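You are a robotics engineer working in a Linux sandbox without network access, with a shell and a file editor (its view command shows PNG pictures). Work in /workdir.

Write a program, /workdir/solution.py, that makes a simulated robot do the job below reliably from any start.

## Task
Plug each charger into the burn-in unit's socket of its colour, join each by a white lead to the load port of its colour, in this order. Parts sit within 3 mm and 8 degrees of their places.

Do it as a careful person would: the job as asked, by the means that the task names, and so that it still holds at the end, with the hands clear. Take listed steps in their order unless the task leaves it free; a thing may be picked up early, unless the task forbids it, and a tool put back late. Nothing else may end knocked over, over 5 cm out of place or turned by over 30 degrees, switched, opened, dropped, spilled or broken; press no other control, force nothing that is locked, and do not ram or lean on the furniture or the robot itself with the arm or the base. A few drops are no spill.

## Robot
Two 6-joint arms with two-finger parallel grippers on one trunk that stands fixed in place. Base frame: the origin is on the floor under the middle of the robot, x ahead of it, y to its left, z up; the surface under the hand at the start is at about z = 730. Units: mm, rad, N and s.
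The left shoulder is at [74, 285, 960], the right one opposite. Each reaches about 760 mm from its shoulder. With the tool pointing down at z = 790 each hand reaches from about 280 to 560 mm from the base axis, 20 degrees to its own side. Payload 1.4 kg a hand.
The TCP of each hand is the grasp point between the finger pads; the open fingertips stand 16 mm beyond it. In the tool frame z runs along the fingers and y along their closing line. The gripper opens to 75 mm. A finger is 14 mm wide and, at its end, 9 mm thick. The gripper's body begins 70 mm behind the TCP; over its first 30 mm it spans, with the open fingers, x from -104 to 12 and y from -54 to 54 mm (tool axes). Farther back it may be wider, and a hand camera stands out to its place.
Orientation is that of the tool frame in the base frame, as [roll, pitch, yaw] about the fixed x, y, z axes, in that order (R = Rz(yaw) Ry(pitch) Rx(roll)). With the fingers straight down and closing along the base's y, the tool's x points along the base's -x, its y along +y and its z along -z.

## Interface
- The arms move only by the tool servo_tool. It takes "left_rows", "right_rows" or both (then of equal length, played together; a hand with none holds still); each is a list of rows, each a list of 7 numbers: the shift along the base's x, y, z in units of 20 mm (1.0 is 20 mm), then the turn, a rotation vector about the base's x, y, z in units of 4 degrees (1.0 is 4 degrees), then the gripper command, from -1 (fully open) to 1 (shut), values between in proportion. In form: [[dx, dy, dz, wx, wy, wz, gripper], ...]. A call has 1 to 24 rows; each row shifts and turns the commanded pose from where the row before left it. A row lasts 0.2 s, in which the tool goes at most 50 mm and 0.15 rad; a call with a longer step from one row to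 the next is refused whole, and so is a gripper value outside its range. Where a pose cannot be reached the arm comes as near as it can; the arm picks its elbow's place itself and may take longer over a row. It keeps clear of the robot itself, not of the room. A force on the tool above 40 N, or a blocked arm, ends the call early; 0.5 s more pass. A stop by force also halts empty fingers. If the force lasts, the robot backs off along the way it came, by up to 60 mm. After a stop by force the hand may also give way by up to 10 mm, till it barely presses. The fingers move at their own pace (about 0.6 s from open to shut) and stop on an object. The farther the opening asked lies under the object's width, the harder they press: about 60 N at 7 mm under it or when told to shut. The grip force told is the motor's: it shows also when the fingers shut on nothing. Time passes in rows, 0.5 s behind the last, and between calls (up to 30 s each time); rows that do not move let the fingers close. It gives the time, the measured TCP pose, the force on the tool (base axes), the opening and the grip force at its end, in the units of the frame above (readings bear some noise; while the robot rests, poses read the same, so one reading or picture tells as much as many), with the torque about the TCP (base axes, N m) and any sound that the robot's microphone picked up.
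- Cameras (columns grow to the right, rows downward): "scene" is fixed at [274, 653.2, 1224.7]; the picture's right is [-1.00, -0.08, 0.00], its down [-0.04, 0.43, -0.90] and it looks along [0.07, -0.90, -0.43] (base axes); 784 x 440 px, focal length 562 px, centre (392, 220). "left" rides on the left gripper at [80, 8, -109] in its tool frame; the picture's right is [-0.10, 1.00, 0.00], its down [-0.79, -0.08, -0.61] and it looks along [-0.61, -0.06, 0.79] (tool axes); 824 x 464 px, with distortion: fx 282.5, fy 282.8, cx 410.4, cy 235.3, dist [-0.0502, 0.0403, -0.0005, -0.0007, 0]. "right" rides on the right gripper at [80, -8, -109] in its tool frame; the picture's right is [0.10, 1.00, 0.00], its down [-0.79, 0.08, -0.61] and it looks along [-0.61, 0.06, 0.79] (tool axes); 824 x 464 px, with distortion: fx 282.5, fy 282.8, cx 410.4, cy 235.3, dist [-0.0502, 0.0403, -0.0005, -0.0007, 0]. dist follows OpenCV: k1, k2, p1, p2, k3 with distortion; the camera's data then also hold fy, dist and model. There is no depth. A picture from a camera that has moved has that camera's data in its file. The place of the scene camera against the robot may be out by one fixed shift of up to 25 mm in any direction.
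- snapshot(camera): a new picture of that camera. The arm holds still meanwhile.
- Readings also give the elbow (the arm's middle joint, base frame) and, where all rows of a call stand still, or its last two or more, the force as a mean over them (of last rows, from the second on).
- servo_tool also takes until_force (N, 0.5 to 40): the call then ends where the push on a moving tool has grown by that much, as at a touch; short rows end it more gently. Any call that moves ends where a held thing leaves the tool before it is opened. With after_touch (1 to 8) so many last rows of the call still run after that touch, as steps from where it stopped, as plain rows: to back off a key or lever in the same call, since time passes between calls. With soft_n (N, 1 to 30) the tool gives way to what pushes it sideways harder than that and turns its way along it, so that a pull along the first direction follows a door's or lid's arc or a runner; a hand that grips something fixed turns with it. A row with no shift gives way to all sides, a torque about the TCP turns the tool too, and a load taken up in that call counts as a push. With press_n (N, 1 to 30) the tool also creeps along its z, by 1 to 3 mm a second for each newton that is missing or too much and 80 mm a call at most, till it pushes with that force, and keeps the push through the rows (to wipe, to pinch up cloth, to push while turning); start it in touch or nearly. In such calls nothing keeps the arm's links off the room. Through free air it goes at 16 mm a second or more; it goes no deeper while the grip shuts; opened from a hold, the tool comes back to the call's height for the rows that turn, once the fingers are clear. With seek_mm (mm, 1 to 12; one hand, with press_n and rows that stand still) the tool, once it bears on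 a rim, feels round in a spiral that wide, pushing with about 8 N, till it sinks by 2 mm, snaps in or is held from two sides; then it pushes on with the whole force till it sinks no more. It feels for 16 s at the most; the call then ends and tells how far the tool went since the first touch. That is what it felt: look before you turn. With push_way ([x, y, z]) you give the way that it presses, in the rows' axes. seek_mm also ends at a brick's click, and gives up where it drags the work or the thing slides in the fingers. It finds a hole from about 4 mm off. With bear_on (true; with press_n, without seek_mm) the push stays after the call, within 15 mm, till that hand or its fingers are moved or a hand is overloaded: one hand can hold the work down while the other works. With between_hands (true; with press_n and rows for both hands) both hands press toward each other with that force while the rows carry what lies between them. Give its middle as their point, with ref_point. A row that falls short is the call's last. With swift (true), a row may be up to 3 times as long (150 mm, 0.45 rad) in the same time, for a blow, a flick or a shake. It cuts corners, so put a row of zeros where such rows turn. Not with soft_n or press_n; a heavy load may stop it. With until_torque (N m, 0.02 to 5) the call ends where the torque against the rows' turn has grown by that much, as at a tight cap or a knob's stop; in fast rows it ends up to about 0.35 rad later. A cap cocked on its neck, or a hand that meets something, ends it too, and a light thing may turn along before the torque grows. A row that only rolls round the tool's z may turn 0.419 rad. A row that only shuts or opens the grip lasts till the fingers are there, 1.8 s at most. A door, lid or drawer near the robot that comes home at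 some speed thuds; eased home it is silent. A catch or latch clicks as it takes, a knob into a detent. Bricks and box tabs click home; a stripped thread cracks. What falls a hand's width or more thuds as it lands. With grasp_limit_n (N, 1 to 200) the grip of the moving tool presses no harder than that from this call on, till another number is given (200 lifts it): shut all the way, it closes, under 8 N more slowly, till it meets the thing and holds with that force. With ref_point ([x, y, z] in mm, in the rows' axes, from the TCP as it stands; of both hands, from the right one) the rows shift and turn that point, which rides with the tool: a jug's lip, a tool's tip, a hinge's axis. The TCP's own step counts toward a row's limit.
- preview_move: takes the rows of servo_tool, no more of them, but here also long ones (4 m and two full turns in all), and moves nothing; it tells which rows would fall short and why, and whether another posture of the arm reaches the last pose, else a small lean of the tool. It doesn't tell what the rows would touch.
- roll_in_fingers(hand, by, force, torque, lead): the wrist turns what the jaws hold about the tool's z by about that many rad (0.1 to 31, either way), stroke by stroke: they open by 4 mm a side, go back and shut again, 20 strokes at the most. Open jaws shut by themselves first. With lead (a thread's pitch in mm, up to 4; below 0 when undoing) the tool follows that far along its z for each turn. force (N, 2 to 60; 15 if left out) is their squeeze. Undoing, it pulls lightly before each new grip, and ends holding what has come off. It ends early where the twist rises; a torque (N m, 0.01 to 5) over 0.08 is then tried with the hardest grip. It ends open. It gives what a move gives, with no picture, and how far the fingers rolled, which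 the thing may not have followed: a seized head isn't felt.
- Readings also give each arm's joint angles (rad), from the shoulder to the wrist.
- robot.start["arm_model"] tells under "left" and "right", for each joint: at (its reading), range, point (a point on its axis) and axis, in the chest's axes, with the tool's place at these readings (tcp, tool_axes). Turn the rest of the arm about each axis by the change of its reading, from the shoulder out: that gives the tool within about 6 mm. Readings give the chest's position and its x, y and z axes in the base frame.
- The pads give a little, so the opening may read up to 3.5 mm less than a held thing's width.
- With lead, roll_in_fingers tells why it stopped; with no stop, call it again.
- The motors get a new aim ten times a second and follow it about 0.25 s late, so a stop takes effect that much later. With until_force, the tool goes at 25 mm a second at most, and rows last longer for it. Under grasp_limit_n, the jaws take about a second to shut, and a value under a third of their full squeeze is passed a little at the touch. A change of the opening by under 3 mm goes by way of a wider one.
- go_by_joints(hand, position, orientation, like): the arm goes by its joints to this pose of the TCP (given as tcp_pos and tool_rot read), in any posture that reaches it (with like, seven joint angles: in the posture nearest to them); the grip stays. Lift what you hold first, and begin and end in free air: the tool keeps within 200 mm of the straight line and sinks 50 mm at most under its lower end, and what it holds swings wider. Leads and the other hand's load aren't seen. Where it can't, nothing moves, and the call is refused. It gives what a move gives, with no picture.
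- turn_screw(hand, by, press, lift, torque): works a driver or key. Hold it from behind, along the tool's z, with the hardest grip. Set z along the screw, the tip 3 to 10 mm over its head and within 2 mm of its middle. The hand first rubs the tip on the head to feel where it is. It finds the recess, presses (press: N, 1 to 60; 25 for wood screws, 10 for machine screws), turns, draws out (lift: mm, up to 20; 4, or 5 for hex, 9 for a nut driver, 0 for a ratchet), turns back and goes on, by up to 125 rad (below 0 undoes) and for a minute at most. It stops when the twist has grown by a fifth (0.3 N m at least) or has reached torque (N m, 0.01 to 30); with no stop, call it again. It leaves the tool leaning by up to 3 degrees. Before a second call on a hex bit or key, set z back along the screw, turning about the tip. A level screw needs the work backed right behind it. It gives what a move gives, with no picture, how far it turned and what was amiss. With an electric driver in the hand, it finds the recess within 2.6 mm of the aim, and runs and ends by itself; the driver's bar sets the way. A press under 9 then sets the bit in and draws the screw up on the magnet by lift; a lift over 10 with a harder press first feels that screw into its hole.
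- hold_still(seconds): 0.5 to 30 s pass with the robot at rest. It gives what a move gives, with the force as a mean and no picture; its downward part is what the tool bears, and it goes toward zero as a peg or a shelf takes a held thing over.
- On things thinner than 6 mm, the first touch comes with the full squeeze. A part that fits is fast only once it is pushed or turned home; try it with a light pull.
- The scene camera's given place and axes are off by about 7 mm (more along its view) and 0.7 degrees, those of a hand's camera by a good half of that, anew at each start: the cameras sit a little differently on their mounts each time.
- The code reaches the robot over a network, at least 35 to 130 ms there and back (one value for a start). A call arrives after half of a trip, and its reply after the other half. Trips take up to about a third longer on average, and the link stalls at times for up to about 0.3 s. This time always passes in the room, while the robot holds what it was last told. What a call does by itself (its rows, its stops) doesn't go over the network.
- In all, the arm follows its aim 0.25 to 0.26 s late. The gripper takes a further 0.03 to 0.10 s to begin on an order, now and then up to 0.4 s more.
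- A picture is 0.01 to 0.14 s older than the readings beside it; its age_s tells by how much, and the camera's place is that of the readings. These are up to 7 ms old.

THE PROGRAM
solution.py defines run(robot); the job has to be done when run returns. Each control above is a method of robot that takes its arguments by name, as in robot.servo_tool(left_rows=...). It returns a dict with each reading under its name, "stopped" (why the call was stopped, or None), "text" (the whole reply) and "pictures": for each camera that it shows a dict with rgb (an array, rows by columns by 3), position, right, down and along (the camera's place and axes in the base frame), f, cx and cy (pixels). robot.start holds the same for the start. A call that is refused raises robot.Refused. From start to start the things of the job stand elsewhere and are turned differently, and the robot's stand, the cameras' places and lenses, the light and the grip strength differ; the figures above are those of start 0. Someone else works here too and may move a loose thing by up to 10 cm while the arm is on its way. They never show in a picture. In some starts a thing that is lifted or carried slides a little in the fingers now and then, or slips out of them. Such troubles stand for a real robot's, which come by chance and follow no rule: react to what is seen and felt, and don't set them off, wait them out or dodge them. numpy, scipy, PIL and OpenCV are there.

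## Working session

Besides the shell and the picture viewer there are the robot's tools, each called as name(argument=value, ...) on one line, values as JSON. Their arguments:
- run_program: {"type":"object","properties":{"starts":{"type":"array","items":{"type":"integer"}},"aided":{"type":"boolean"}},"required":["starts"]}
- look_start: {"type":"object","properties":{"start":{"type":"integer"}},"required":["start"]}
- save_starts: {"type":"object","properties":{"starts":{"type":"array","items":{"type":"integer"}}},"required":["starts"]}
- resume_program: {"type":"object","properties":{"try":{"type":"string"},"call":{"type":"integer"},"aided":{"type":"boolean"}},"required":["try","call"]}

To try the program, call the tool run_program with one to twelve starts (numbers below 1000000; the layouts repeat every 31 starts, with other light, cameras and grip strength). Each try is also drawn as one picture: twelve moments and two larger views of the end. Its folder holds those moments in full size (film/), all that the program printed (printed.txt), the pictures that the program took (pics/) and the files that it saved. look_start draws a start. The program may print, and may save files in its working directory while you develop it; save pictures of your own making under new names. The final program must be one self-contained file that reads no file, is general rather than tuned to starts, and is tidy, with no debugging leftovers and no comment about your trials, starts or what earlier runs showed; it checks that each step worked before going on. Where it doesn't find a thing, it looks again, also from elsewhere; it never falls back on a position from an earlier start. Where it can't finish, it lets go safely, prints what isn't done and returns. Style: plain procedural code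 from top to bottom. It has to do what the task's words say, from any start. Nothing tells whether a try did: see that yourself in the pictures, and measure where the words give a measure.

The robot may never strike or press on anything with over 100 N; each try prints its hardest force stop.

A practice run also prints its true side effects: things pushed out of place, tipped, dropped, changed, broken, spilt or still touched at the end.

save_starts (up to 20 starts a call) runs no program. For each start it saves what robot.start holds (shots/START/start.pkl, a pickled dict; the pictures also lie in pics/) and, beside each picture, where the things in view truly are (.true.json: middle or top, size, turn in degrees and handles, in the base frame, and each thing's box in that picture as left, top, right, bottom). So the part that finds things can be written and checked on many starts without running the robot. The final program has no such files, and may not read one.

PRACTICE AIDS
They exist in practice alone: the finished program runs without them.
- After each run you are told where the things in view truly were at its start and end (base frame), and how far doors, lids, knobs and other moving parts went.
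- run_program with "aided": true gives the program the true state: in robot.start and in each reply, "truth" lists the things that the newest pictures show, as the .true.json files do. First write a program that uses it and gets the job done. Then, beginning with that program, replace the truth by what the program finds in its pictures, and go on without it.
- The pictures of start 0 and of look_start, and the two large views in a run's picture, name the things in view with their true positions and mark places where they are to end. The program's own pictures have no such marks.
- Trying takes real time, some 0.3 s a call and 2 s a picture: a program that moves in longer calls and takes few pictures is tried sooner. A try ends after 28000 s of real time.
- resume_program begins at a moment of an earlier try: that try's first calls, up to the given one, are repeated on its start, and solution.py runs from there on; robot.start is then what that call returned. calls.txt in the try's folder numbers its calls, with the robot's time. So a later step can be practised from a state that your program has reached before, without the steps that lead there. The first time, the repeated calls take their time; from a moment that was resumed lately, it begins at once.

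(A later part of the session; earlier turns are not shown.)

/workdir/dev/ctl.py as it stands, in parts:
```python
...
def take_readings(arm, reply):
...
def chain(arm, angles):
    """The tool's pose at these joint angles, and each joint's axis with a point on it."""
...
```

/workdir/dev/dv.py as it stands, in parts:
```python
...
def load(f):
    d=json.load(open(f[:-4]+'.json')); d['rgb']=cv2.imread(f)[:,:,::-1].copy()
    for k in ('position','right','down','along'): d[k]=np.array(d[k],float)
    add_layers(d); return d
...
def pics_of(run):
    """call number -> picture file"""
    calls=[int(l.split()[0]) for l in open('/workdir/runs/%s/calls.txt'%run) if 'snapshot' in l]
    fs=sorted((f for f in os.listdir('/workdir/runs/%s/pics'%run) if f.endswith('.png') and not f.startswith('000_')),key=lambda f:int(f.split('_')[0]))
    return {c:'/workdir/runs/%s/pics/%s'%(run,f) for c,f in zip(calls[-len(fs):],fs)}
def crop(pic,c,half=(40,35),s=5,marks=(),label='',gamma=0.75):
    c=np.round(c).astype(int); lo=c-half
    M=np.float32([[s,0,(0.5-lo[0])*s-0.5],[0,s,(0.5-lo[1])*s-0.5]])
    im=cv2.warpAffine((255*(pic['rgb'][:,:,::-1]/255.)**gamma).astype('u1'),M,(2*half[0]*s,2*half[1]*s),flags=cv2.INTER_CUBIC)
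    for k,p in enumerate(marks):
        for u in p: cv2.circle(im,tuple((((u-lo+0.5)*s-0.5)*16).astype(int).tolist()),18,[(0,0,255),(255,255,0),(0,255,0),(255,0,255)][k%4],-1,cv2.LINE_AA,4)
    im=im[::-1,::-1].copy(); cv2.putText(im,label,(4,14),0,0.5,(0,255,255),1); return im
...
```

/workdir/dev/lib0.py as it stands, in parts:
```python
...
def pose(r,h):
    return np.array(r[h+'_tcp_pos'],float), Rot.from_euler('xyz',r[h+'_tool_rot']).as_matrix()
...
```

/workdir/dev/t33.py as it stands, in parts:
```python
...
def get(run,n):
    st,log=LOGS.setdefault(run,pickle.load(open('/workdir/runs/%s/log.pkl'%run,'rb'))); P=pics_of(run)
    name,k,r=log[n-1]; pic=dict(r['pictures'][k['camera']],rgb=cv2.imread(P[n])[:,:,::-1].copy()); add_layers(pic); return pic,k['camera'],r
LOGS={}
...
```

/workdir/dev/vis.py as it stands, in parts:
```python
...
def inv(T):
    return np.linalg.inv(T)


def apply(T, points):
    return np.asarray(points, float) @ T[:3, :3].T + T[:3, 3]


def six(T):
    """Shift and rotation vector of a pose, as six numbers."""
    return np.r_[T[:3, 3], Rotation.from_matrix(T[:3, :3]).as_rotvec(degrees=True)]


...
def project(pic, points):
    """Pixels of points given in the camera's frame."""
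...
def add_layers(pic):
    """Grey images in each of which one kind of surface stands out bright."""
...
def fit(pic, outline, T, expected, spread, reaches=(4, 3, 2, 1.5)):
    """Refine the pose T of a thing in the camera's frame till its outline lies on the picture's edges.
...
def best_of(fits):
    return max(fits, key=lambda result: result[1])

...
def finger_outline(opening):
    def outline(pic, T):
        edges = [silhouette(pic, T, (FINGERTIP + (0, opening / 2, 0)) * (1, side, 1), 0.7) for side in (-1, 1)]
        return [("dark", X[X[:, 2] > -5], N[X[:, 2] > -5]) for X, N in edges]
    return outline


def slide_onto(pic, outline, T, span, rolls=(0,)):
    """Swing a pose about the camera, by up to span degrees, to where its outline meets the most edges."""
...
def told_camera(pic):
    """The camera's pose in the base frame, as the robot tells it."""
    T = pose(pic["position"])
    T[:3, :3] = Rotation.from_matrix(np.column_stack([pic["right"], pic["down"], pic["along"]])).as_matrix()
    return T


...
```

```bash
cd /workdir && cat > dev/t35.py <<'EOF'
exec(open('/workdir/dev/t33.py').read().split("if __name__")[0])
np.set_printoptions(precision=1)
C=[]
for run in sorted(os.listdir('/workdir/runs')):
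    if not run.startswith('017'): continue
    P=pics_of(run)
    for n in sorted(P)[:2]:
        pic,h,r=get(run,n); st,log=LOGS[run]
        arm={'name':h,'heard':''}; take_readings(arm,log[n-2][2])
        C.append((run,h,{k:v for k,v in pic.items() if k not in('layers','on mat')},arm))
    LOGS.clear()
pickle.dump(C,open('/workdir/dev/calib.pkl','wb'))
EOF
python dev/t35.py; cat > dev/t36.py <<'EOF'
exec(open('/workdir/dev/dv.py').read())
np.set_printoptions(precision=1)
C=pickle.load(open('/workdir/dev/calib.pkl','rb'))
def calib(pic,arm):
    told = inv(told_camera(pic)) @ arm["read"]
    outline = finger_outline(arm["opening"])
    return told,[fit(pic, outline, slide_onto(pic, outline, pose((0,0,d))@told, 5), told, (8, 8, 8, 0.3, 0.3, 0.3), (4, 3, 2, 1.5)) for d in (-8,-4,0,4,8)]
if __name__=='__main__':
  for run,h,pic,arm in C:
    add_layers(pic); told,F=calib(pic,arm); T,q=best_of(F)
    print(run,h,np.array([f[1] for f in F])*100,six(T@inv(told))[:3],six(inv(T))[:3],round(pic['f'],1))
EOF
python dev/t36.py
```

```text
017_start10 left [38.2 53.8 66.2 65.8 65.8] [5.5 2.7 2.6] [  83.7    2.9 -109.8] 282.5
017_start10 right [61.4 59.4 59.1 25.2 39. ] [ 0.4 -1.6 -6.9] [  74.8   -7.5 -105.1] 282.5
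017_start12 left [36.5 40.6 40.5 69.9 70.2] [-2.7  2.9  8.2] [  86.7   10.3 -114.4] 282.5
017_start12 right [33.4 64.  67.8 73.1 74.5] [-1.8  7.6  2.7] [  87.7   -7.5 -107. ] 282.5
017_start13 left [56.7 61.2 64.4 65.7 65.4] [2.  4.8 1. ] [  84.1    6.4 -107.3] 282.5
017_start13 right [33.7 35.5 35.2 70.2 70.8] [0.7 4.3 7. ] [  87.5   -9.2 -111.9] 282.5
017_start14 left [59.1 59.3 41.4 36.8 38.6] [ 2.8 -4.3 -7.3] [  72.7    4.7 -105.4] 282.5
017_start14 right [53.5 53.2 53.3 32.1 32.1] [ 4.  -1.2 -6.2] [  74.9  -11.5 -104.9] 282.5
017_start15 left [62.  60.4 44.2 43.4 42. ] [-0.7  1.9 -8.6] [  76.1    8.6 -102. ] 282.5
017_start15 right [27.8 35.9 59.2 58.5 59.6] [-1.2 -0.1  3.5] [  81.9   -6.7 -111.9] 282.5
017_start16 left [66.4 66.1 67.5 67.5 68.2] [-2.   6.5  0.7] [  85.     9.8 -106.3] 282.5
017_start16 right [38.7 61.  65.2 65.9 66.2] [1.  1.  0.8] [  81.2   -9.  -109.3] 282.5
017_start17 left [61.1 61.1 46.6 41.8 42. ] [-1.5  4.1 -7. ] [  78.7    8.7 -101.7] 282.5
017_start17 right [49.3 63.9 70.1 71.5 69.1] [-2.5  6.2  0.4] [  85.4   -6.1 -105.7] 282.5
017_start18 left [58.2 63.5 61.4 64.6 63.2] [-3.4  0.8 -0.6] [  79.7   10.5 -108.8] 282.5
017_start18 right [31.2 65.  71.4 72.1 70.7] [0.9 0.8 2.4] [  82.3   -8.8 -110.7] 282.5
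017_start19 left [61.  72.4 72.  71.  71.7] [ 1.1  0.7 -2.1] [  78.5    6.4 -107.4] 282.5
017_start19 right [58.5 60.9 58.7 32.7 43.6] [-1.9  1.1 -9.4] [  75.3   -5.8 -101.2] 282.5
017_start38 left [64.3 70.4 70.4 70.8 40.6] [ 0.9  3.5 -1.8] [  81.8    7.5 -106.5] 282.5
017_start38 right [37.2 29.1 69.3 68.6 68.6] [1.5 1.1 5.5] [  84.4   -9.6 -112.9] 282.5
017_start4 left [30.9 63.7 66.9 66.5 66.9] [0.4 1.7 4.2] [  83.6    7.  -111.8] 282.5
017_start4 right [62.2 66.7 61.9 64.3 63.6] [-2.7 -1.  -3.1] [  77.7   -5.1 -107.3] 282.5
017_start7 left [60.3 63.3 62.  62.6 65. ] [-3.   4.5 -3. ] [  81.4   10.2 -104.7] 282.5
017_start7 right [61.5 64.6 65.6 63.9 64.5] [-2.1  3.3  1.1] [  83.7   -6.2 -108.2] 282.5
```

```bash
cd /workdir && cat > dev/t37.py <<'EOF'
exec(open('/workdir/dev/t36.py').read().split("if __name__")[0])
from scipy.optimize import minimize
C=[c for c in C if c[0] not in('017_start14',)][::2]
S=[]
for run,h,pic,arm in C:
    add_layers(pic); told,F=calib(pic,arm); S.append((pic,arm,told,best_of(F)[0])); pic['layers']={'dark':pic['layers']['dark']}
def setm(p):
    global FINGERTIP
    yt,yr,xb,xf,hw,zt=p
    FINGERTIP=np.array([(hw,0,16),(hw,yt,16),(-hw,0,16),(-hw,yt,16),(xb,0,-8),(xf,0,-8),(xf,yr,-8)])
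def cost(p):
    setm(p); qs=[fit(pic,finger_outline(arm['opening']),T,told,(8,8,8,.3,.3,.3),(3,2,1.5,1.5))[1] for pic,arm,told,T in S]; return -np.mean(qs)
p=np.array([2.6,8,-21,8.5,6.5,16]); best=cost(p); print(best)
for step in (1,0.5):
  for it in range(2):
    for k,s in ((1,1),(0,0.5),(2,2),(3,1),(4,1)):
        for sg in (-1,1):
            while True:
                q=p.copy(); q[k]+=sg*s*step; c=cost(q)
                if c<best-0.002: best,p=c,q
                else: break
    print(step,p,best,flush=True)
setm(p); ims=[]
for pic,arm,told,T in S[:6]:
    T2,q=fit(pic,finger_outline(arm['opening']),T,told,(8,8,8,.3,.3,.3),(3,2,1.5,1.5)); print(q,six(inv(T)@T2))
    for side in (-1,1):
        marks=[project(pic,apply(T2,X)) for l,X,N in finger_outline(arm['opening'])(pic,T2)]
        ims.append(crop(pic,project(pic,apply(T2,(0,side*40,4))),(25,30),8,marks))
cv2.imwrite('/workdir/dev/a.png',np.vstack([np.hstack(ims[k:k+4]) for k in range(0,12,4)]))
EOF
python dev/t37.py; cat dev/o1.txt
```

```text
-0.6564408648540401
1 [  2.6   6.  -23.    7.5   6.5  16. ] -0.9557801357573497
1 [  2.6   6.  -25.    7.5   6.5  16. ] -0.9812872617484725
0.5 [  2.6   6.  -25.    7.5   6.   16. ] -0.9902830860512065
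0.5 [  2.6   6.  -25.    7.5   6.   16. ] -0.9902830860512065
0.996551724137931 [ 1.6 -0.  -0.1 -0.   0.   0. ]
1.0 [ 1.2 -0.  -0.2 -0.  -0.   0.1]
0.9966101694915255 [ 1.6 -0.  -0.4 -0.  -0.   0.1]
0.9936102236421726 [ 1.1  0.  -0.3  0.1 -0.  -0. ]
0.9932203389830508 [ 1.3  0.1 -0.2  0.2 -0.  -0. ]
0.9807692307692307 [ 1.7  0.1 -0.1  0.2  0.  -0.1]
```

View /workdir/dev/a.png

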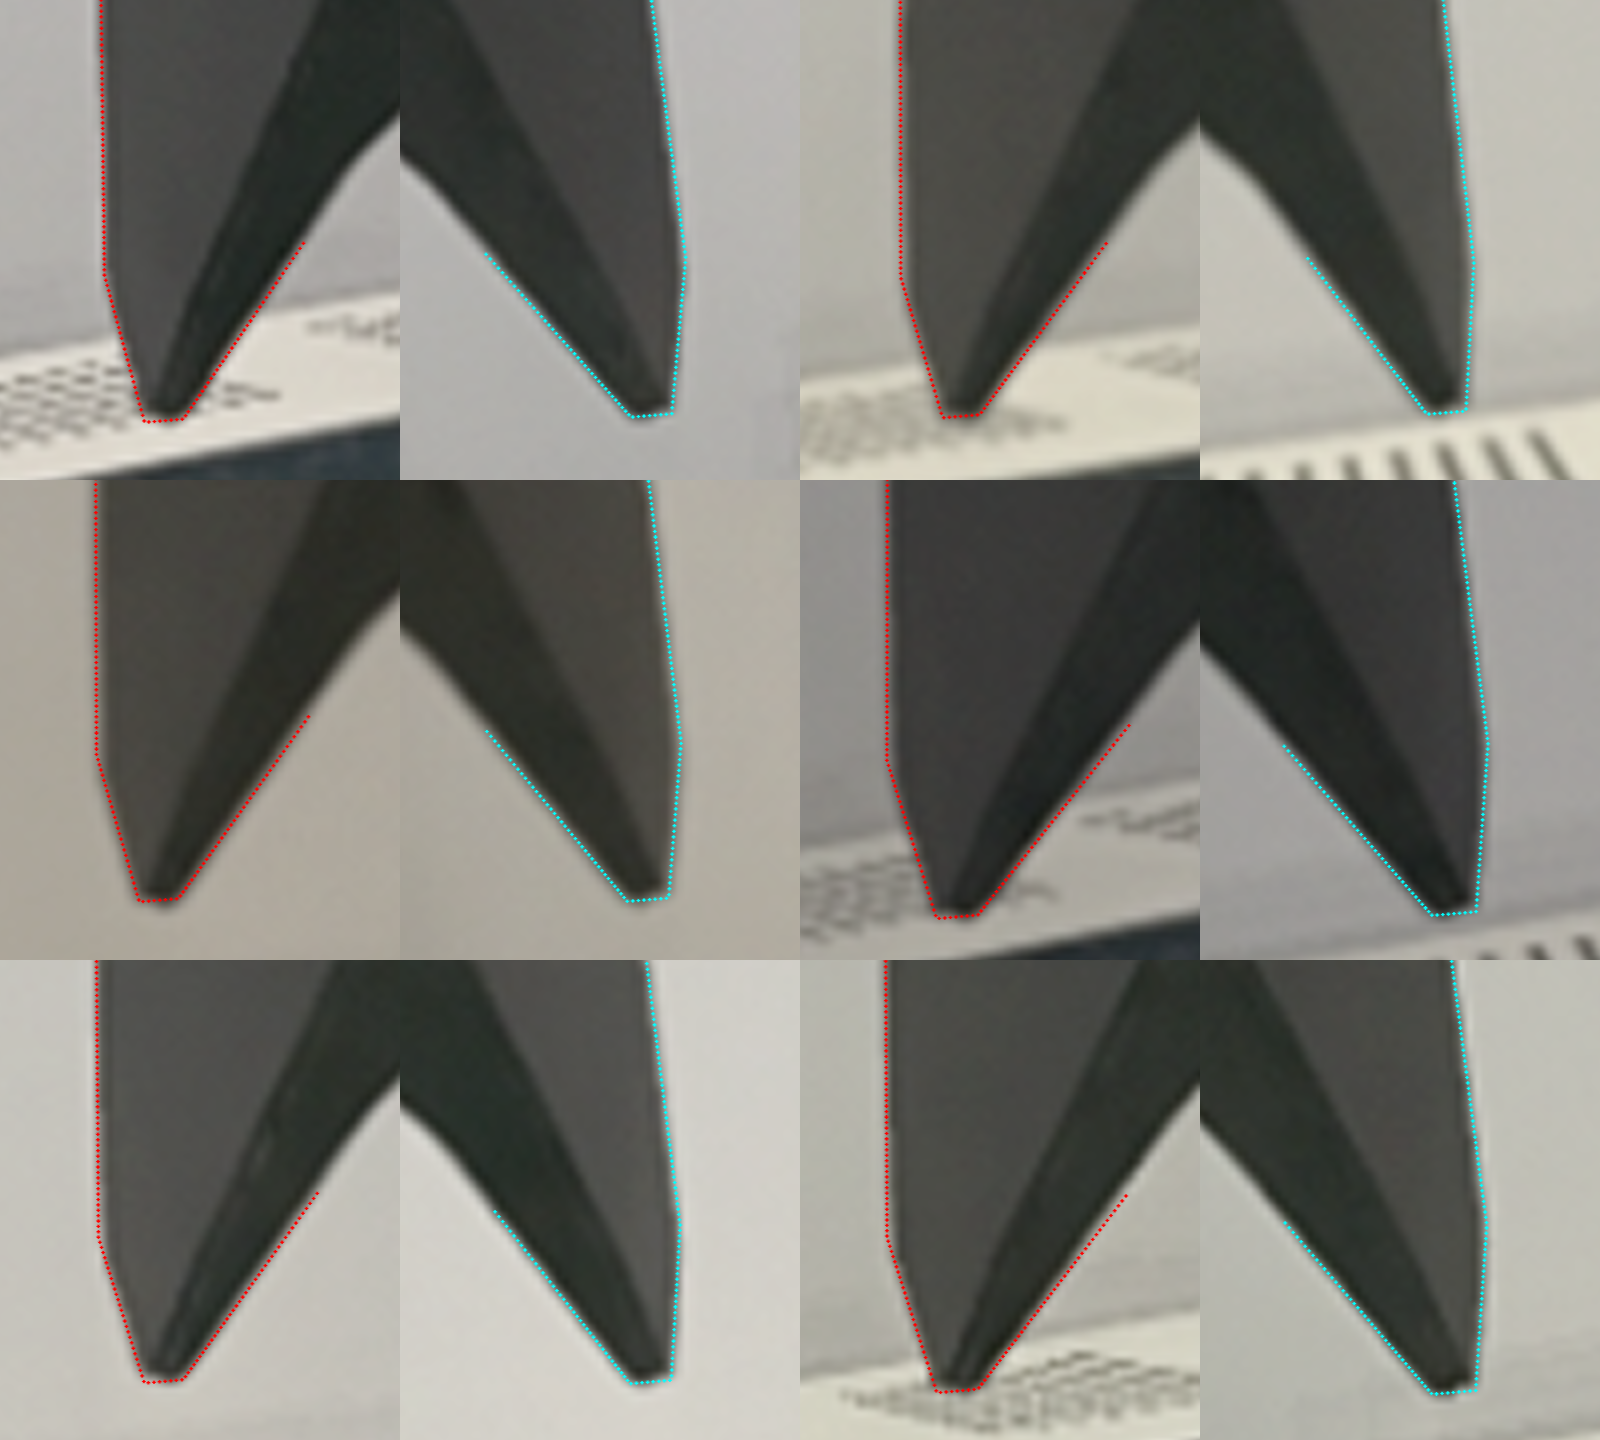

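```bash
cd /workdir && cp dev/vis.py dev/old/vis17.py && cp dev/find.py dev/old/find17.py && cp dev/ctl.py dev/old/ctl17.py && cp dev/act.py dev/old/act17.py; sleep 240; cat dev/o1.txt
```

```text
017_start14 158
```

```bash
cd /workdir && cat > dev/t38.py <<'EOF'
exec(open('/workdir/dev/dv.py').read())
from scipy.optimize import least_squares
np.set_printoptions(precision=1)
class RB: pass
J=[0,1,3,4,5,6]
def prep(run,name):
    model,D=pickle.load(open('/workdir/dev/fix_%s.pkl'%run,'rb')); rb=RB(); rb.start={'arm_model':model}
    arm={'robot':rb,'name':name}; D=[d for d in D if d['name']==name and d['share']>0.8]
    for d in D:
        T,ax,pt=chain(arm,d['angles']); d['fk']=T; d['ax']=ax; d['pt']=pt
    return arm,D
def predict(arm,d,p,mode):
    dq=np.zeros(7); dq[J]=np.radians(p[6:12])
    if mode>=2:
        tq=np.cross(d['ax'],d['fk'][:3,3]-d['pt'])@(0,0,-1.)/300; dq[J]+=np.radians(p[18:24])*tq[J]
    if mode>=3: dq[J]+=np.radians(p[24:30])*(d['angles']-arm['q0'])[J]
    T=d['read']@inv(d['fk'])@chain(arm,d['angles']+dq)[0]
    if mode>=1: T=T@pose(p[12:15],p[15:18])
    return pose(p[:3],p[3:6])@arm['U0']@T
if __name__=='__main__':
  for run in sys.argv[1:]:
    for name in ('right','left'):
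        arm,D=prep(run,name)
        if len(D)<15: continue
        D=D[::max(1,len(D)//50)]
        arm['U0']=pose(np.mean([d['true'][:3,3]-d['read'][:3,3] for d in D],0)); arm['q0']=np.mean([d['angles'] for d in D],0)
        e=np.array([six(inv(d['true'])@d['pred']) for d in D]); print(run,name,len(D),'old rms',np.sqrt((e**2).mean(0)),'max',np.abs(e).max(0))
        for mode in (0,1,2,3):
            sig=np.r_[[100]*3,[5]*3,[4]*6,[2]*3,[1]*3,[1]*6,[2]*6][:12+6*mode]
            f=lambda p:np.r_[np.concatenate([six(inv(d['true'])@predict(arm,d,p,mode))/(2,2,2,.5,.5,.5) for d in D]),p/sig]
            r=least_squares(f,np.zeros(len(sig)),loss='soft_l1',max_nfev=8); e=r.fun[:6*len(D)].reshape(-1,6)*(2,2,2,.5,.5,.5)
            print('  mode',mode,'rms',np.sqrt((e**2).mean(0)),'max',np.abs(e).max(0),'p',r.x[3:],flush=True)
EOF
timeout 550 python dev/t38.py 017_start14; cat dev/o1.txt
```

```text
017_start14 right 90 old rms [ 6.5 17.6  8.6  3.4  0.7  0.8] max [22.2 32.1 27.6  6.1  2.4  3.2]
  mode 0 rms [7.3 9.5 6.  1.1 0.4 0.5] max [23.2 18.6 15.1  3.1  0.9  1.9] p [-0.7  4.   0.8  0.1  2.9 -0.9  3.8 -1.2 -0.5]
  mode 1 rms [ 5.5 10.2  6.8  1.5  0.5  0.6] max [22.8 21.8 18.4  3.7  1.3  2.2] p [-0.7  3.4  0.7  0.1  1.8  0.   2.5 -0.9 -0.2 -0.9  0.4  0.5  0.5  2.1 -0.5]
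  mode 2 rms [5.2 9.9 5.8 1.3 0.4 0.6] max [22.8 20.5 15.6  3.5  1.3  2.3] p [-0.4  3.4  0.6  0.1  2.1  0.   3.4 -1.  -0.2 -1.2  0.6  0.8  0.6  1.6 -0.6 -0.   0.  -0.8 -0.6  0.1  0. ]
  mode 3 rms [3.  3.1 4.6 0.9 0.5 0.9] max [10.9  6.5 13.   2.9  1.4  2.9] p [-0.4  3.2  0.6  0.   1.6 -0.8  4.3 -1.4 -0.2 -1.3  0.8  0.9  0.6  1.1 -0.7 -0.   1.  -0.9  0.5  0.1  0.  -4.3 -1.6  0.1  0.7  1.6 -3.3]
017_start14 left 15 old rms [1.3 1.8 1.3 0.5 0.6 0.2] max [2.5 4.9 3.4 1.2 1.9 0.4]
  mode 0 rms [0.5 0.7 0.8 0.1 0.2 0.1] max [1.1 1.4 1.5 0.2 0.5 0.3] p [ 0.4 -0.7  0.2 -0.2  0.6 -0.2  1.6  0.2 -3.4]
  mode 1 rms [0.5 0.7 0.8 0.1 0.2 0.1] max [1.1 1.4 1.6 0.3 0.4 0.3] p [ 0.8 -0.4  0.5 -0.   0.1 -0.4  1.4 -0.1 -4.  -0.5  0.   0.2 -0.3  0.2 -0.4]
  mode 2 rms [0.5 0.7 0.8 0.1 0.2 0.1] max [1.1 1.3 1.6 0.3 0.3 0.3] p [ 0.8 -0.4  0.5 -0.1  0.2 -0.4  1.4 -0.2 -3.9 -0.5  0.   0.2 -0.3  0.2 -0.3 -0.  -0.  -0.   0.1  0.3  0. ]
  mode 3 rms [0.5 0.6 0.7 0.1 0.2 0.1] max [1.1 1.3 1.5 0.3 0.3 0.3] p [ 0.9 -0.5  0.4 -0.1  0.2 -0.2  1.4 -0.3 -3.6 -0.5 -0.   0.3 -0.4  0.2 -0.1 -0.  -0.1 -0.1  0.   0.1  0.  -0.4 -0.  -0.2 -0.3 -0.4 -0.6]
017_start14 158
```

```bash
cd /workdir && cat > dev/t39.py <<'EOF'
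exec(open('/workdir/dev/t38.py').read().split("if __name__")[0])
import matplotlib; matplotlib.use('Agg')
EOF
python -c "import matplotlib" ; cat > dev/t39.py <<'EOF'
exec(open('/workdir/dev/t38.py').read().split("if __name__")[0])
run=sys.argv[1]; st,log=pickle.load(open('/workdir/runs/%s/log.pkl'%run,'rb'))
seen={}
for _,_,r in log:
    for t in r.get('truth',[]): seen[t['name']]=t
for k,t in seen.items():
    if 'unit' in k or 'charger' in k: print(k,{a:b for a,b in t.items() if a in('centre','yaw','size','top')})
arm,D=prep(run,'right'); U=pose(np.array(sys.argv[2].split(','),float))
rows=[]
for d in D:
    goal=U@d['true']; dq=np.zeros(7)
    for it in range(6):
        T0,ax,pt=chain(arm,d['angles']+dq); T=d['read']@inv(d['fk'])@T0
        Jm=np.vstack([np.cross(ax,T0[:3,3]-pt).T,ax.T])[:,J]
        e=np.r_[goal[:3,3]-T[:3,3],np.radians(six(goal@inv(T))[3:])]; dq[J]+=np.linalg.solve(Jm,e)
    rows.append(np.r_[d['n'],np.degrees(d['angles'][J]),np.degrees(dq[J])])
rows=np.array(rows); 
im=np.full((900,1500,3),255,'u1')
for j in range(6):
    x0,y0=500*(j%3),450*(j//3); q=rows[:,1+j]; e=rows[:,7+j]
    cv2.putText(im,'j%d q %.0f..%.0f  dq %.1f..%.1f'%(J[j],q.min(),q.max(),e.min(),e.max()),(x0+10,y0+20),0,0.6,(0,0,0),1)
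    for k,(a,b) in enumerate(zip(q,e)):
        up=k>0 and q[k]>q[k-1]
        cv2.circle(im,(int(x0+20+460*(a-q.min())/np.ptp(q)),int(y0+430-400*(b-e.min())/np.ptp(e))),3,(0,0,255) if up else (255,0,0),-1)
cv2.imwrite('/workdir/dev/a.png',im)
EOF
python dev/t39.py 017_start14 570,-111,730; cat dev/o1.txt
```

```text
yellow charger {'centre': [556.0, 96.0, 757.0], 'size': [38.0, 20.0, 60.0], 'yaw': -90.0}
blue charger {'centre': [494.0, -40.0, 740.0], 'size': [38.0, 20.0, 60.0], 'yaw': -90.0}
orange charger {'centre': [444.0, -151.0, 740.0], 'size': [38.0, 20.0, 60.0], 'yaw': -90.0}
purple charger {'centre': [556.0, -216.0, 757.0], 'size': [38.0, 20.0, 60.0], 'yaw': -90.0}
pink charger {'centre': [556.0, -320.0, 757.0], 'size': [38.0, 20.0, 60.0], 'yaw': -90.0}
017_start14 158Traceback (most recent call last):
  File "<string>", line 1, in <module>
    import matplotlib
ModuleNotFoundError: No module named 'matplotlib'
```

View /workdir/dev/a.png

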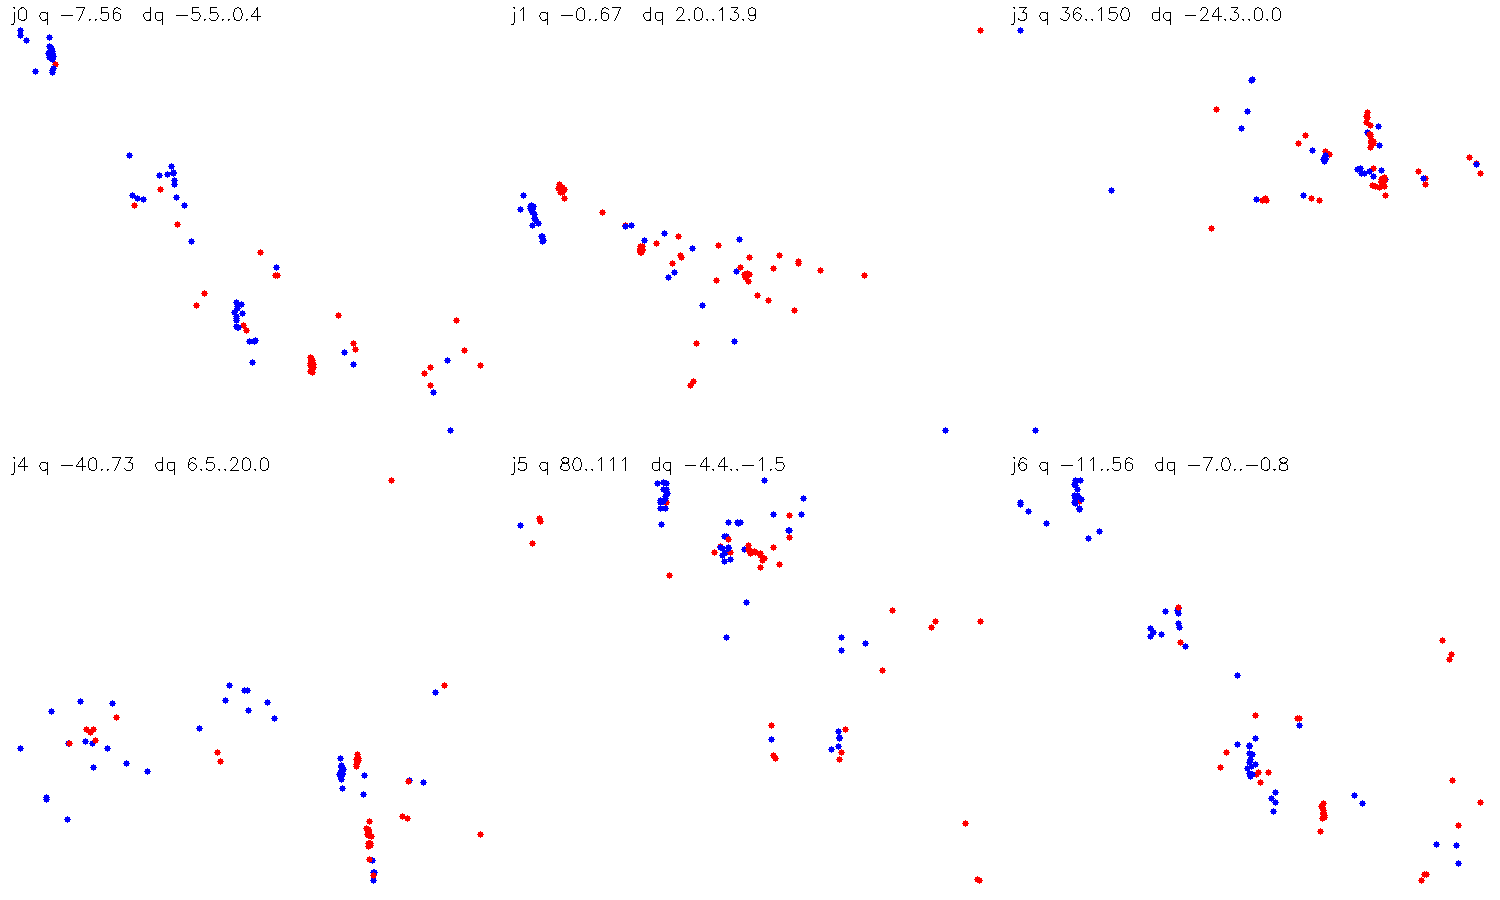

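```bash
cd /workdir && cat > dev/t40.py <<'EOF'
exec(open('/workdir/dev/t38.py').read().split("if __name__")[0])
run=sys.argv[1]
arm,D=prep(run,sys.argv[3]); U=pose(np.array(sys.argv[2].split(','),float))
last=None
for d in D:
    T=U@d['true']
    if last is not None and np.abs(d['angles']-last).max()<0.1: continue
    last=d['angles']
    print(d['n'],'%.2f'%d['share'],np.degrees(d['angles'][J]).round(),d['read'][:3,3].round(),'dp',T[:3,3]-d['read'][:3,3],'dR',six(T@inv(d['read']))[3:],'tool',six(inv(d['read'])@T)[3:])
EOF
python dev/t40.py 017_start14 570,-112,730 right; cat dev/o1.txt
```

```text
8 0.99 [50. 27. 91. 56. 99. 49.] [303.  -2. 892.] dp [  8.9 -37.3  -7.8] dR [-6.8  8.1  1.4] tool [ 6.4  8.1 -2.8]
10 0.91 [ 24.   3. 122.  47.  94.  25.] [ 298. -186.  889.] dp [ -1.3 -21.   -9.9] dR [-2.3  9.4  1.6] tool [ 2.2  9.3 -2.1]
14 0.98 [ 13.  29. 106.  23. 105.  50.] [ 482. -212.  825.] dp [ -5.3  -9.9 -17.3] dR [-0.9 10.3  2. ] tool [ 5.9  7.7 -3.9]
16 0.92 [ 12.  34. 108.  16. 107.  51.] [ 487. -228.  791.] dp [ -4.9  -9.5 -17.2] dR [-0.6 10.2  2.3] tool [ 5.7  7.5 -4.5]
22 0.97 [  8.  21. 125.   4.  95.  10.] [ 443. -255.  808.] dp [ -2.7  -6.5 -20.6] dR [-0.3 10.1  2.1] tool [-0.2 10.1 -2.2]
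29 0.99 [48. 25. 93. 55. 98. 47.] [302. -14. 893.] dp [  1.3 -40.5  -4.4] dR [-6.1  7.8  2.3] tool [ 5.4  7.9 -3.4]
31 0.90 [ 25.   3. 122.  47.  95.  26.] [ 298. -182.  888.] dp [ -1.8 -21.3 -10.7] dR [-2.4  9.3  1.5] tool [ 2.3  9.2 -2. ]
34 0.98 [ 37.  35. 108.  -9. 110.  20.] [491. -31. 824.] dp [  7.7 -27.3 -33.8] dR [-6.   8.4  2.3] tool [ 1.5  9.3 -4.8]
38 0.83 [ 39.  40. 112. -19. 111.  25.] [474. -18. 780.] dp [  9.7 -29.7 -33.8] dR [-6.4  8.4  2.3] tool [ 2.3  9.4 -5. ]
42 1.00 [ 16.  18. 123.   9.  94.  20.] [ 428. -187.  827.] dp [ -2.4 -15.6 -21.1] dR [-1.8  9.8  1.8] tool [ 1.7  9.8 -1.7]
44 0.87 [ 15.  33. 124. -25. 102.  13.] [ 515. -200.  787.] dp [  3.  -11.5 -32.1] dR [-2.4  9.8  2.5] tool [ 0.1  9.8 -3.4]
60 0.97 [ 14.  25. 123. -16. 101.  12.] [ 512. -205.  831.] dp [  2.9 -13.4 -33.8] dR [-2.2 10.3  2.2] tool [ 0.2 10.3 -3. ]
63 0.99 [49. 26. 92. 56. 98. 48.] [300.  -7. 892.] dp [  5.  -38.9  -4.2] dR [-6.5  8.2  2. ] tool [ 5.8  8.3 -3.2]
65 0.91 [ 25.   3. 121.  47.  95.  26.] [ 298. -182.  889.] dp [ -1.5 -21.3  -9.9] dR [-2.4  9.3  1.6] tool [ 2.3  9.3 -2.1]
70 0.95 [ -5.  20. 134. -22.  80.  -8.] [ 479. -314.  822.] dp [  2.4   1.3 -31.9] dR [1.1 9.  2.1] tool [-2.9  8.8  0.4]
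72 0.88 [ -6.  23. 136. -28.  81. -10.] [ 477. -327.  803.] dp [  3.7   5.  -31.7] dR [1.5 9.  2.5] tool [-3.8  8.6  0.2]
91 0.93 [ 17.  -0. 124.  47.  93.  18.] [ 298. -222.  891.] dp [ -1.8 -16.1  -9.7] dR [-0.9  9.7  1.7] tool [ 0.9  9.7 -1.8]
93 0.99 [49. 25. 93. 54. 97. 47.] [299.  -4. 891.] dp [  1.4 -39.8  -5.6] dR [-6.   7.8  2.3] tool [ 5.4  8.  -3.2]
95 0.92 [ 25.   3. 122.  47.  95.  25.] [ 300. -184.  889.] dp [ -0.9 -22.2  -9. ] dR [-2.3  9.6  1.5] tool [ 2.2  9.5 -2. ]
98 0.95 [ 10.  12. 147. -28.  97.   9.] [ 428. -249.  821.] dp [  2.9  -7.4 -35.4] dR [-1.4  9.4  2.4] tool [-0.5  9.5 -2.5]
104 0.83 [  8.  22. 150. -40.  97.   8.] [ 422. -260.  778.] dp [  3.9  -7.  -32.8] dR [-0.9  9.4  2.5] tool [-1.   9.4 -2.4]
108 0.97 [ -3.  16. 126.   9.  89.   0.] [ 429. -316.  825.] dp [ -2.7   1.9 -19.3] dR [1.5 9.7 2. ] tool [-1.8  9.8 -1.2]
126 0.92 [ -3.  23. 126. -17.  90.  -1.] [ 509. -322.  829.] dp [  2.7   2.  -32.2] dR [ 0.9 10.1  2.5] tool [-2.4 10.1 -1.3]
131 0.94 [ 18.   0. 125.  46.  93.  19.] [ 298. -218.  888.] dp [ -0.9 -15.1  -6.6] dR [-1.3 10.2  1.6] tool [ 1.2 10.1 -1.9]
133 0.99 [54. 50. 58. 64. 97. 52.] [330.  94. 862.] dp [  9.4 -41.3  -6.5] dR [-7.2  8.   1.8] tool [ 6.6  8.2 -2.8]
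135 0.99 [52. 31. 84. 59. 98. 52.] [298.  20. 888.] dp [  4.5 -38.7  -5.8] dR [-6.7  8.2  1.9] tool [ 6.4  8.1 -3.1]
137 0.89 [ 39.  23. 105.  45.  97.  39.] [331. -74. 859.] dp [  2.8 -31.2  -8.3] dR [-5.   9.2  1.3] tool [ 4.8  9.2 -2.2]
139 0.93 [ 23.   2. 122.  46.  94.  23.] [ 301. -189.  891.] dp [ -1.5 -18.4  -9.6] dR [-2.2  9.6  1.5] tool [ 1.9  9.6 -1.8]
141 0.93 [ -3.   6. 126.  39.  90.  -3.] [ 327. -315.  860.] dp [-1.8  3.2 -3.5] dR [ 2.  10.1  1.2] tool [-2.2 10.1 -0.9]
151 0.88 [ 33.  18. 111.  43.  95.  33.] [ 329. -116.  860.] dp [  1.7 -27.1  -5.9] dR [-3.9 10.   1.5] tool [ 3.7  9.9 -2.2]
153 0.97 [ 22.   1. 123.  46.  93.  22.] [ 302. -193.  891.] dp [ -0.4 -17.4  -7.6] dR [-2.1 10.   1.4] tool [ 1.8 10.1 -1.6]
155 0.94 [ -3.   6. 125.  39.  90.  -3.] [ 328. -316.  861.] dp [-1.6  3.4 -3.2] dR [ 2.  10.2  1.1] tool [-2.2 10.2 -0.8]
183 0.85 [ 33.  17. 111.  43.  96.  33.] [ 331. -117.  860.] dp [  1.2 -27.2  -6.2] dR [-4.  10.   1.4] tool [ 3.6  9.9 -2.2]
185 0.94 [ 23.   2. 122.  46.  94.  22.] [ 302. -193.  891.] dp [ -0.9 -17.9  -8.4] dR [-2.1  9.9  1.5] tool [ 1.8  9.9 -1.8]
187 0.93 [ -3.   6. 126.  39.  90.  -3.] [ 326. -314.  860.] dp [-1.7  3.  -2.7] dR [ 1.9 10.2  1.2] tool [-2.2 10.2 -0.9]
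197 0.85 [ 33.  17. 111.  43.  95.  33.] [ 330. -116.  861.] dp [  1.1 -27.2  -6. ] dR [-4.   9.9  1.4] tool [ 3.8  9.9 -2.1]
199 0.95 [ 23.   2. 123.  46.  94.  22.] [ 302. -194.  890.] dp [ -0.6 -16.9  -7.5] dR [-2.2  9.9  1.4] tool [ 1.9  9.9 -1.7]
201 0.95 [ -3.   6. 126.  39.  89.  -3.] [ 327. -316.  861.] dp [-1.2  3.  -3.8] dR [ 2.1 10.   1.2] tool [-2.4 10.  -0.9]
211 0.85 [ 33.  17. 111.  43.  96.  33.] [ 329. -116.  860.] dp [  1.7 -27.8  -5.5] dR [-4.  10.   1.5] tool [ 3.7  9.9 -2.2]
213 0.96 [ 23.   1. 123.  45.  94.  22.] [ 302. -192.  890.] dp [ -0.8 -17.1  -7.2] dR [-2.2 10.1  1.3] tool [ 1.9 10.1 -1.6]
215 0.92 [ -3.   6. 125.  39.  90.  -3.] [ 327. -315.  861.] dp [-1.8  3.5 -3.2] dR [ 2.  10.1  1.2] tool [-2.2 10.1 -0.9]
229 0.93 [ 24.   3. 122.  46.  94.  23.] [ 303. -187.  891.] dp [ -1.  -19.3  -8.5] dR [-2.3  9.7  1.5] tool [ 2.   9.8 -1.8]
231 0.93 [ -3.   6. 126.  39.  90.  -3.] [ 326. -314.  861.] dp [-1.4  2.8 -4. ] dR [ 2.1 10.1  1.3] tool [-2.2 10.1 -1. ]
259 0.95 [ 24.   2. 122.  46.  94.  24.] [ 304. -186.  891.] dp [ -0.8 -19.5  -8.7] dR [-2.3  9.8  1.6] tool [ 2.   9.8 -1.9]
261 0.93 [ -3.   6. 125.  39.  89.  -3.] [ 326. -314.  861.] dp [-1.7  3.4 -3.4] dR [ 2.1 10.1  1.3] tool [-2.2 10.1 -0.9]
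279 0.99 [ 26.  38.  94.  21. 104.  23.] [ 500. -112.  818.] dp [ -1.2 -22.3 -19.5] dR [-3.4  9.8  2.2] tool [ 1.8  9.7 -3.9]
281 0.99 [ 28.  41.  96.  16. 103.  29.] [494. -89. 793.] dp [  0.2 -25.9 -19.9] dR [-4.   9.7  1.8] tool [ 3.3  9.5 -3.4]
289 0.94 [ 53.  67.  39.  51. 111.  52.] [432. 146. 813.] dp [  8.  -45.1 -23.9] dR [-8.3  7.9  1.7] tool [ 6.9  7.8 -5. ]
296 0.99 [56. 62. 36. 73. 99. 56.] [340. 136. 863.] dp [ 13.2 -47.  -12.1] dR [-8.   7.5  1.2] tool [ 7.6  7.6 -2.6]
298 0.99 [52. 32. 83. 62. 98. 52.] [292.  16. 890.] dp [ 22.5 -29.2   4.4] dR [-5.7  7.6  1.1] tool [ 5.6  7.5 -2.2]
300 0.88 [ 37.  22. 106.  45.  96.  37.] [329. -84. 857.] dp [  1.8 -30.4  -9. ] dR [-4.9  9.   1.3] tool [ 4.6  8.9 -2.2]
302 0.95 [ 23.   2. 122.  46.  94.  23.] [ 302. -189.  892.] dp [ -1.2 -17.7  -8.4] dR [-2.4  9.7  1.2] tool [ 2.1  9.7 -1.6]
304 0.94 [ -3.   6. 125.  39.  90.  -3.] [ 326. -316.  862.] dp [-1.5  3.3 -3.3] dR [ 2.1 10.   1.3] tool [-2.3 10.  -0.9]
314 0.88 [ 33.  18. 111.  43.  95.  33.] [ 329. -115.  860.] dp [  1.7 -27.9  -5.6] dR [-4.  10.   1.5] tool [ 3.7 10.  -2.2]
316 0.95 [ 23.   2. 122.  46.  94.  22.] [ 303. -192.  891.] dp [ -0.9 -18.3  -8.6] dR [-2.1  9.8  1.4] tool [ 1.8  9.8 -1.7]
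318 0.93 [ -3.   6. 126.  39.  89.  -3.] [ 325. -316.  862.] dp [-1.5  3.3 -4. ] dR [ 2.1 10.   1.2] tool [-2.3 10.  -0.8]
344 0.85 [ 33.  18. 111.  43.  96.  33.] [ 331. -118.  860.] dp [  1.8 -27.5  -5.8] dR [-3.9 10.   1.5] tool [ 3.7  9.9 -2.3]
346 0.96 [ 23.   2. 123.  46.  94.  22.] [ 302. -193.  891.] dp [ -0.6 -18.   -7.5] dR [-2.1  9.9  1.5] tool [ 1.7 10.  -1.7]
348 0.92 [ -3.   6. 126.  39.  90.  -2.] [ 325. -314.  861.] dp [-1.4  2.8 -3.7] dR [ 1.9 10.2  1.2] tool [-2.1 10.2 -0.9]
362 0.85 [ 33.  18. 111.  43.  96.  33.] [ 331. -119.  860.] dp [  1.7 -27.2  -5.8] dR [-3.9 10.   1.5] tool [ 3.7 10.  -2.3]
364 0.94 [ 23.   1. 123.  45.  94.  22.] [ 301. -192.  890.] dp [ -0.1 -18.5  -7.9] dR [-2.2 10.   1.5] tool [ 1.8 10.1 -1.7]
366 0.93 [ -3.   6. 125.  39.  90.  -3.] [ 327. -313.  861.] dp [-1.4  2.  -3.1] dR [ 2.  10.1  1.2] tool [-2.2 10.1 -0.9]
372 0.85 [ 33.  18. 111.  43.  96.  33.] [ 330. -115.  860.] dp [  1.8 -27.6  -5.6] dR [-4.  10.   1.4] tool [ 3.7 10.  -2.2]
374 0.97 [ 23.   2. 122.  46.  94.  23.] [ 303. -192.  891.] dp [ -0.6 -17.1  -6.7] dR [-2.2 10.1  1.5] tool [ 2.  10.1 -1.8]
376 0.93 [ -3.   6. 126.  39.  90.  -3.] [ 326. -316.  860.] dp [-1.2  4.1 -2.1] dR [ 2.  10.3  1.2] tool [-2.2 10.2 -0.9]
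382 0.85 [ 33.  17. 111.  43.  96.  32.] [ 331. -118.  860.] dp [  1.5 -27.   -5.7] dR [-4.  10.   1.5] tool [ 3.7 10.  -2.2]
384 0.96 [ 23.   1. 123.  46.  94.  23.] [ 302. -192.  892.] dp [ -0.2 -18.5  -7.4] dR [-2.2 10.1  1.5] tool [ 1.9 10.1 -1.8]
386 0.93 [ -3.   6. 126.  39.  89.  -3.] [ 326. -315.  860.] dp [-1.4  3.1 -3.7] dR [ 2.1 10.1  1.3] tool [-2.3 10.1 -0.9]
396 0.88 [ 33.  17. 111.  43.  95.  33.] [ 327. -115.  860.] dp [  1.7 -27.6  -5.4] dR [-4.   9.9  1.5] tool [ 3.7 10.  -2.1]
398 0.93 [ 23.   2. 123.  46.  94.  22.] [ 302. -194.  890.] dp [ -0.8 -17.9  -7.4] dR [-2.1 10.   1.4] tool [ 1.9 10.  -1.7]
400 0.93 [ -3.   6. 125.  39.  89.  -3.] [ 327. -315.  860.] dp [-1.4  3.4 -3. ] dR [ 2.  10.1  1.2] tool [-2.1 10.1 -0.8]
406 0.86 [ 33.  18. 111.  43.  96.  32.] [ 330. -117.  859.] dp [  1.7 -28.1  -6.1] dR [-3.9  9.9  1.6] tool [ 3.5  9.9 -2.4]
408 0.96 [ 23.   2. 123.  46.  94.  22.] [ 303. -192.  891.] dp [ -0.4 -18.5  -7.4] dR [-2.1 10.1  1.5] tool [ 1.8 10.1 -1.8]
410 0.93 [ -3.   6. 125.  39.  90.  -3.] [ 327. -314.  862.] dp [-2.   3.3 -2.7] dR [ 2.  10.2  1. ] tool [-2.1 10.2 -0.7]
420 0.85 [ 33.  18. 111.  43.  95.  33.] [ 330. -116.  860.] dp [  2.1 -27.9  -5.7] dR [-4.  10.   1.3] tool [ 3.8 10.  -2. ]
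017_start14 158
```

```bash
cd /workdir && cat > dev/t41.py <<'EOF'
exec(open('/workdir/dev/t38.py').read().split("if __name__")[0])
for run in sys.argv[1:]:
    for name in ('right','left'):
        arm,D=prep(run,name)
        if len(D)<15: continue
        E=[D[0]]
        for d in D:
            if min(np.abs(d['angles']-e['angles']).max() for e in E)>0.05: E.append(d)
        D=E
        arm['U0']=pose(np.mean([d['true'][:3,3]-d['read'][:3,3] for d in D],0)); arm['q0']=np.mean([d['angles'] for d in D],0)
        e=np.array([six(inv(d['true'])@d['pred']) for d in D]); print(run,name,len(D),'old rms',np.sqrt((e**2).mean(0)),'max',np.abs(e).max(0))
        for mode in (0,1,2,3):
            sig=np.r_[[100]*3,[5]*3,[4]*6,[2]*3,[1]*3,[1]*6,[2]*6][:12+6*mode]
            f=lambda p:np.r_[np.concatenate([six(inv(d['true'])@predict(arm,d,p,mode))/(2,2,2,.5,.5,.5) for d in D]),p/sig]
            p=np.zeros(len(sig))
            for it in range(3):
                r=f(p); Jm=np.array([(f(p+0.01*v)-r)/0.01 for v in np.eye(len(p))]).T
                w=np.ones(len(r)) if it==0 else 1/np.sqrt(1+(r/2)**2); w[-len(p):]=1
                p=p-np.linalg.lstsq(Jm*w[:,None],r*w,rcond=None)[0]
            e=f(p)[:6*len(D)].reshape(-1,6)*(2,2,2,.5,.5,.5)
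            print('  mode',mode,'rms',np.sqrt((e**2).mean(0)),'max',np.abs(e).max(0),'p',p[3:],flush=True)
EOF
timeout 550 python dev/t41.py 017_start14; cat dev/o1.txt
```

```text
017_start14 right 34 old rms [ 7.5 12.9 11.3  2.5  0.7  1.1] max [19.4 30.3 27.6  5.9  2.   3.2]
  mode 0 rms [2.8 2.4 2.3 0.3 0.3 0.2] max [13.   7.9 11.1  1.3  0.5  0.6] p [-0.4 -0.5 -0.2  0.1 -0.5  1.3  9.4 -2.4 -1.4]
  mode 1 rms [2.7 2.4 2.2 0.3 0.3 0.2] max [12.8  8.1 10.4  1.4  0.6  0.6] p [-0.4 -0.4 -0.2  0.1 -0.4  1.4  9.3 -2.7 -1.5  0.8 -1.2 -1.2  0.3 -0.1  0.1]
  mode 2 rms [2.6 2.3 2.1 0.3 0.3 0.2] max [12.8  8.5  9.7  1.3  0.8  0.6] p [-0.3 -0.6 -0.1  0.1 -1.5  0.8  9.5 -2.5 -1.5  0.2 -1.3 -1.   0.2  0.2  0.2 -0.   0.5  0.8 -0.5 -0.4  0. ]
  mode 3 rms [2.6 2.  2.1 0.3 0.3 0.2] max [12.5  8.8 10.4  1.1  0.7  0.5] p [-0.3 -0.3 -0.2 -0.  -0.5  0.3  9.5 -2.2 -1.5  0.9 -0.7 -1.7 -0.1  0.2  0.  -0.  -0.2  0.8  0.5 -0.2 -0.  -0.4  0.1 -0.5  0.2 -0.  -0.6]
017_start14 left 14 old rms [1.3 1.9 1.4 0.5 0.6 0.2] max [2.5 4.9 3.4 1.2 1.9 0.4]
  mode 0 rms [0.5 0.6 0.8 0.1 0.2 0.1] max [1.  1.2 1.5 0.2 0.5 0.2] p [ 0.3 -0.7  0.2 -0.2  0.7 -0.2  1.6  0.2 -3.4]
  mode 1 rms [0.5 0.6 0.7 0.1 0.2 0.1] max [1.  1.3 1.5 0.2 0.4 0.3] p [ 0.2 -1.2  0.2 -0.2  0.9 -0.1  1.3 -0.1 -3.3 -0.5  0.5 -0.  -0.4  0.2  0.1]
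  mode 2 rms [0.5 0.6 0.7 0.1 0.2 0.1] max [1.  1.3 1.4 0.2 0.3 0.2] p [ 0.1 -1.2  0.2 -0.2  0.7  0.   1.4 -0.  -3.3 -0.6  0.5  0.1 -0.4  0.1  0.1  0.   0.1 -0.1  0.   0.3  0. ]
  mode 3 rms [0.5 0.6 0.7 0.1 0.2 0.1] max [1.1 1.3 1.3 0.2 0.3 0.2] p [ 0.2 -1.2  0.1 -0.2  0.7  0.7  1.3 -0.1 -3.2 -0.5  0.3  0.1 -0.4  0.1  0.1 -0.  -0.2 -0.2 -0.   0.1  0.  -0.1  0.1 -0.4 -0.5 -0.5 -0.4]
017_start14 158
017_start13 164
```

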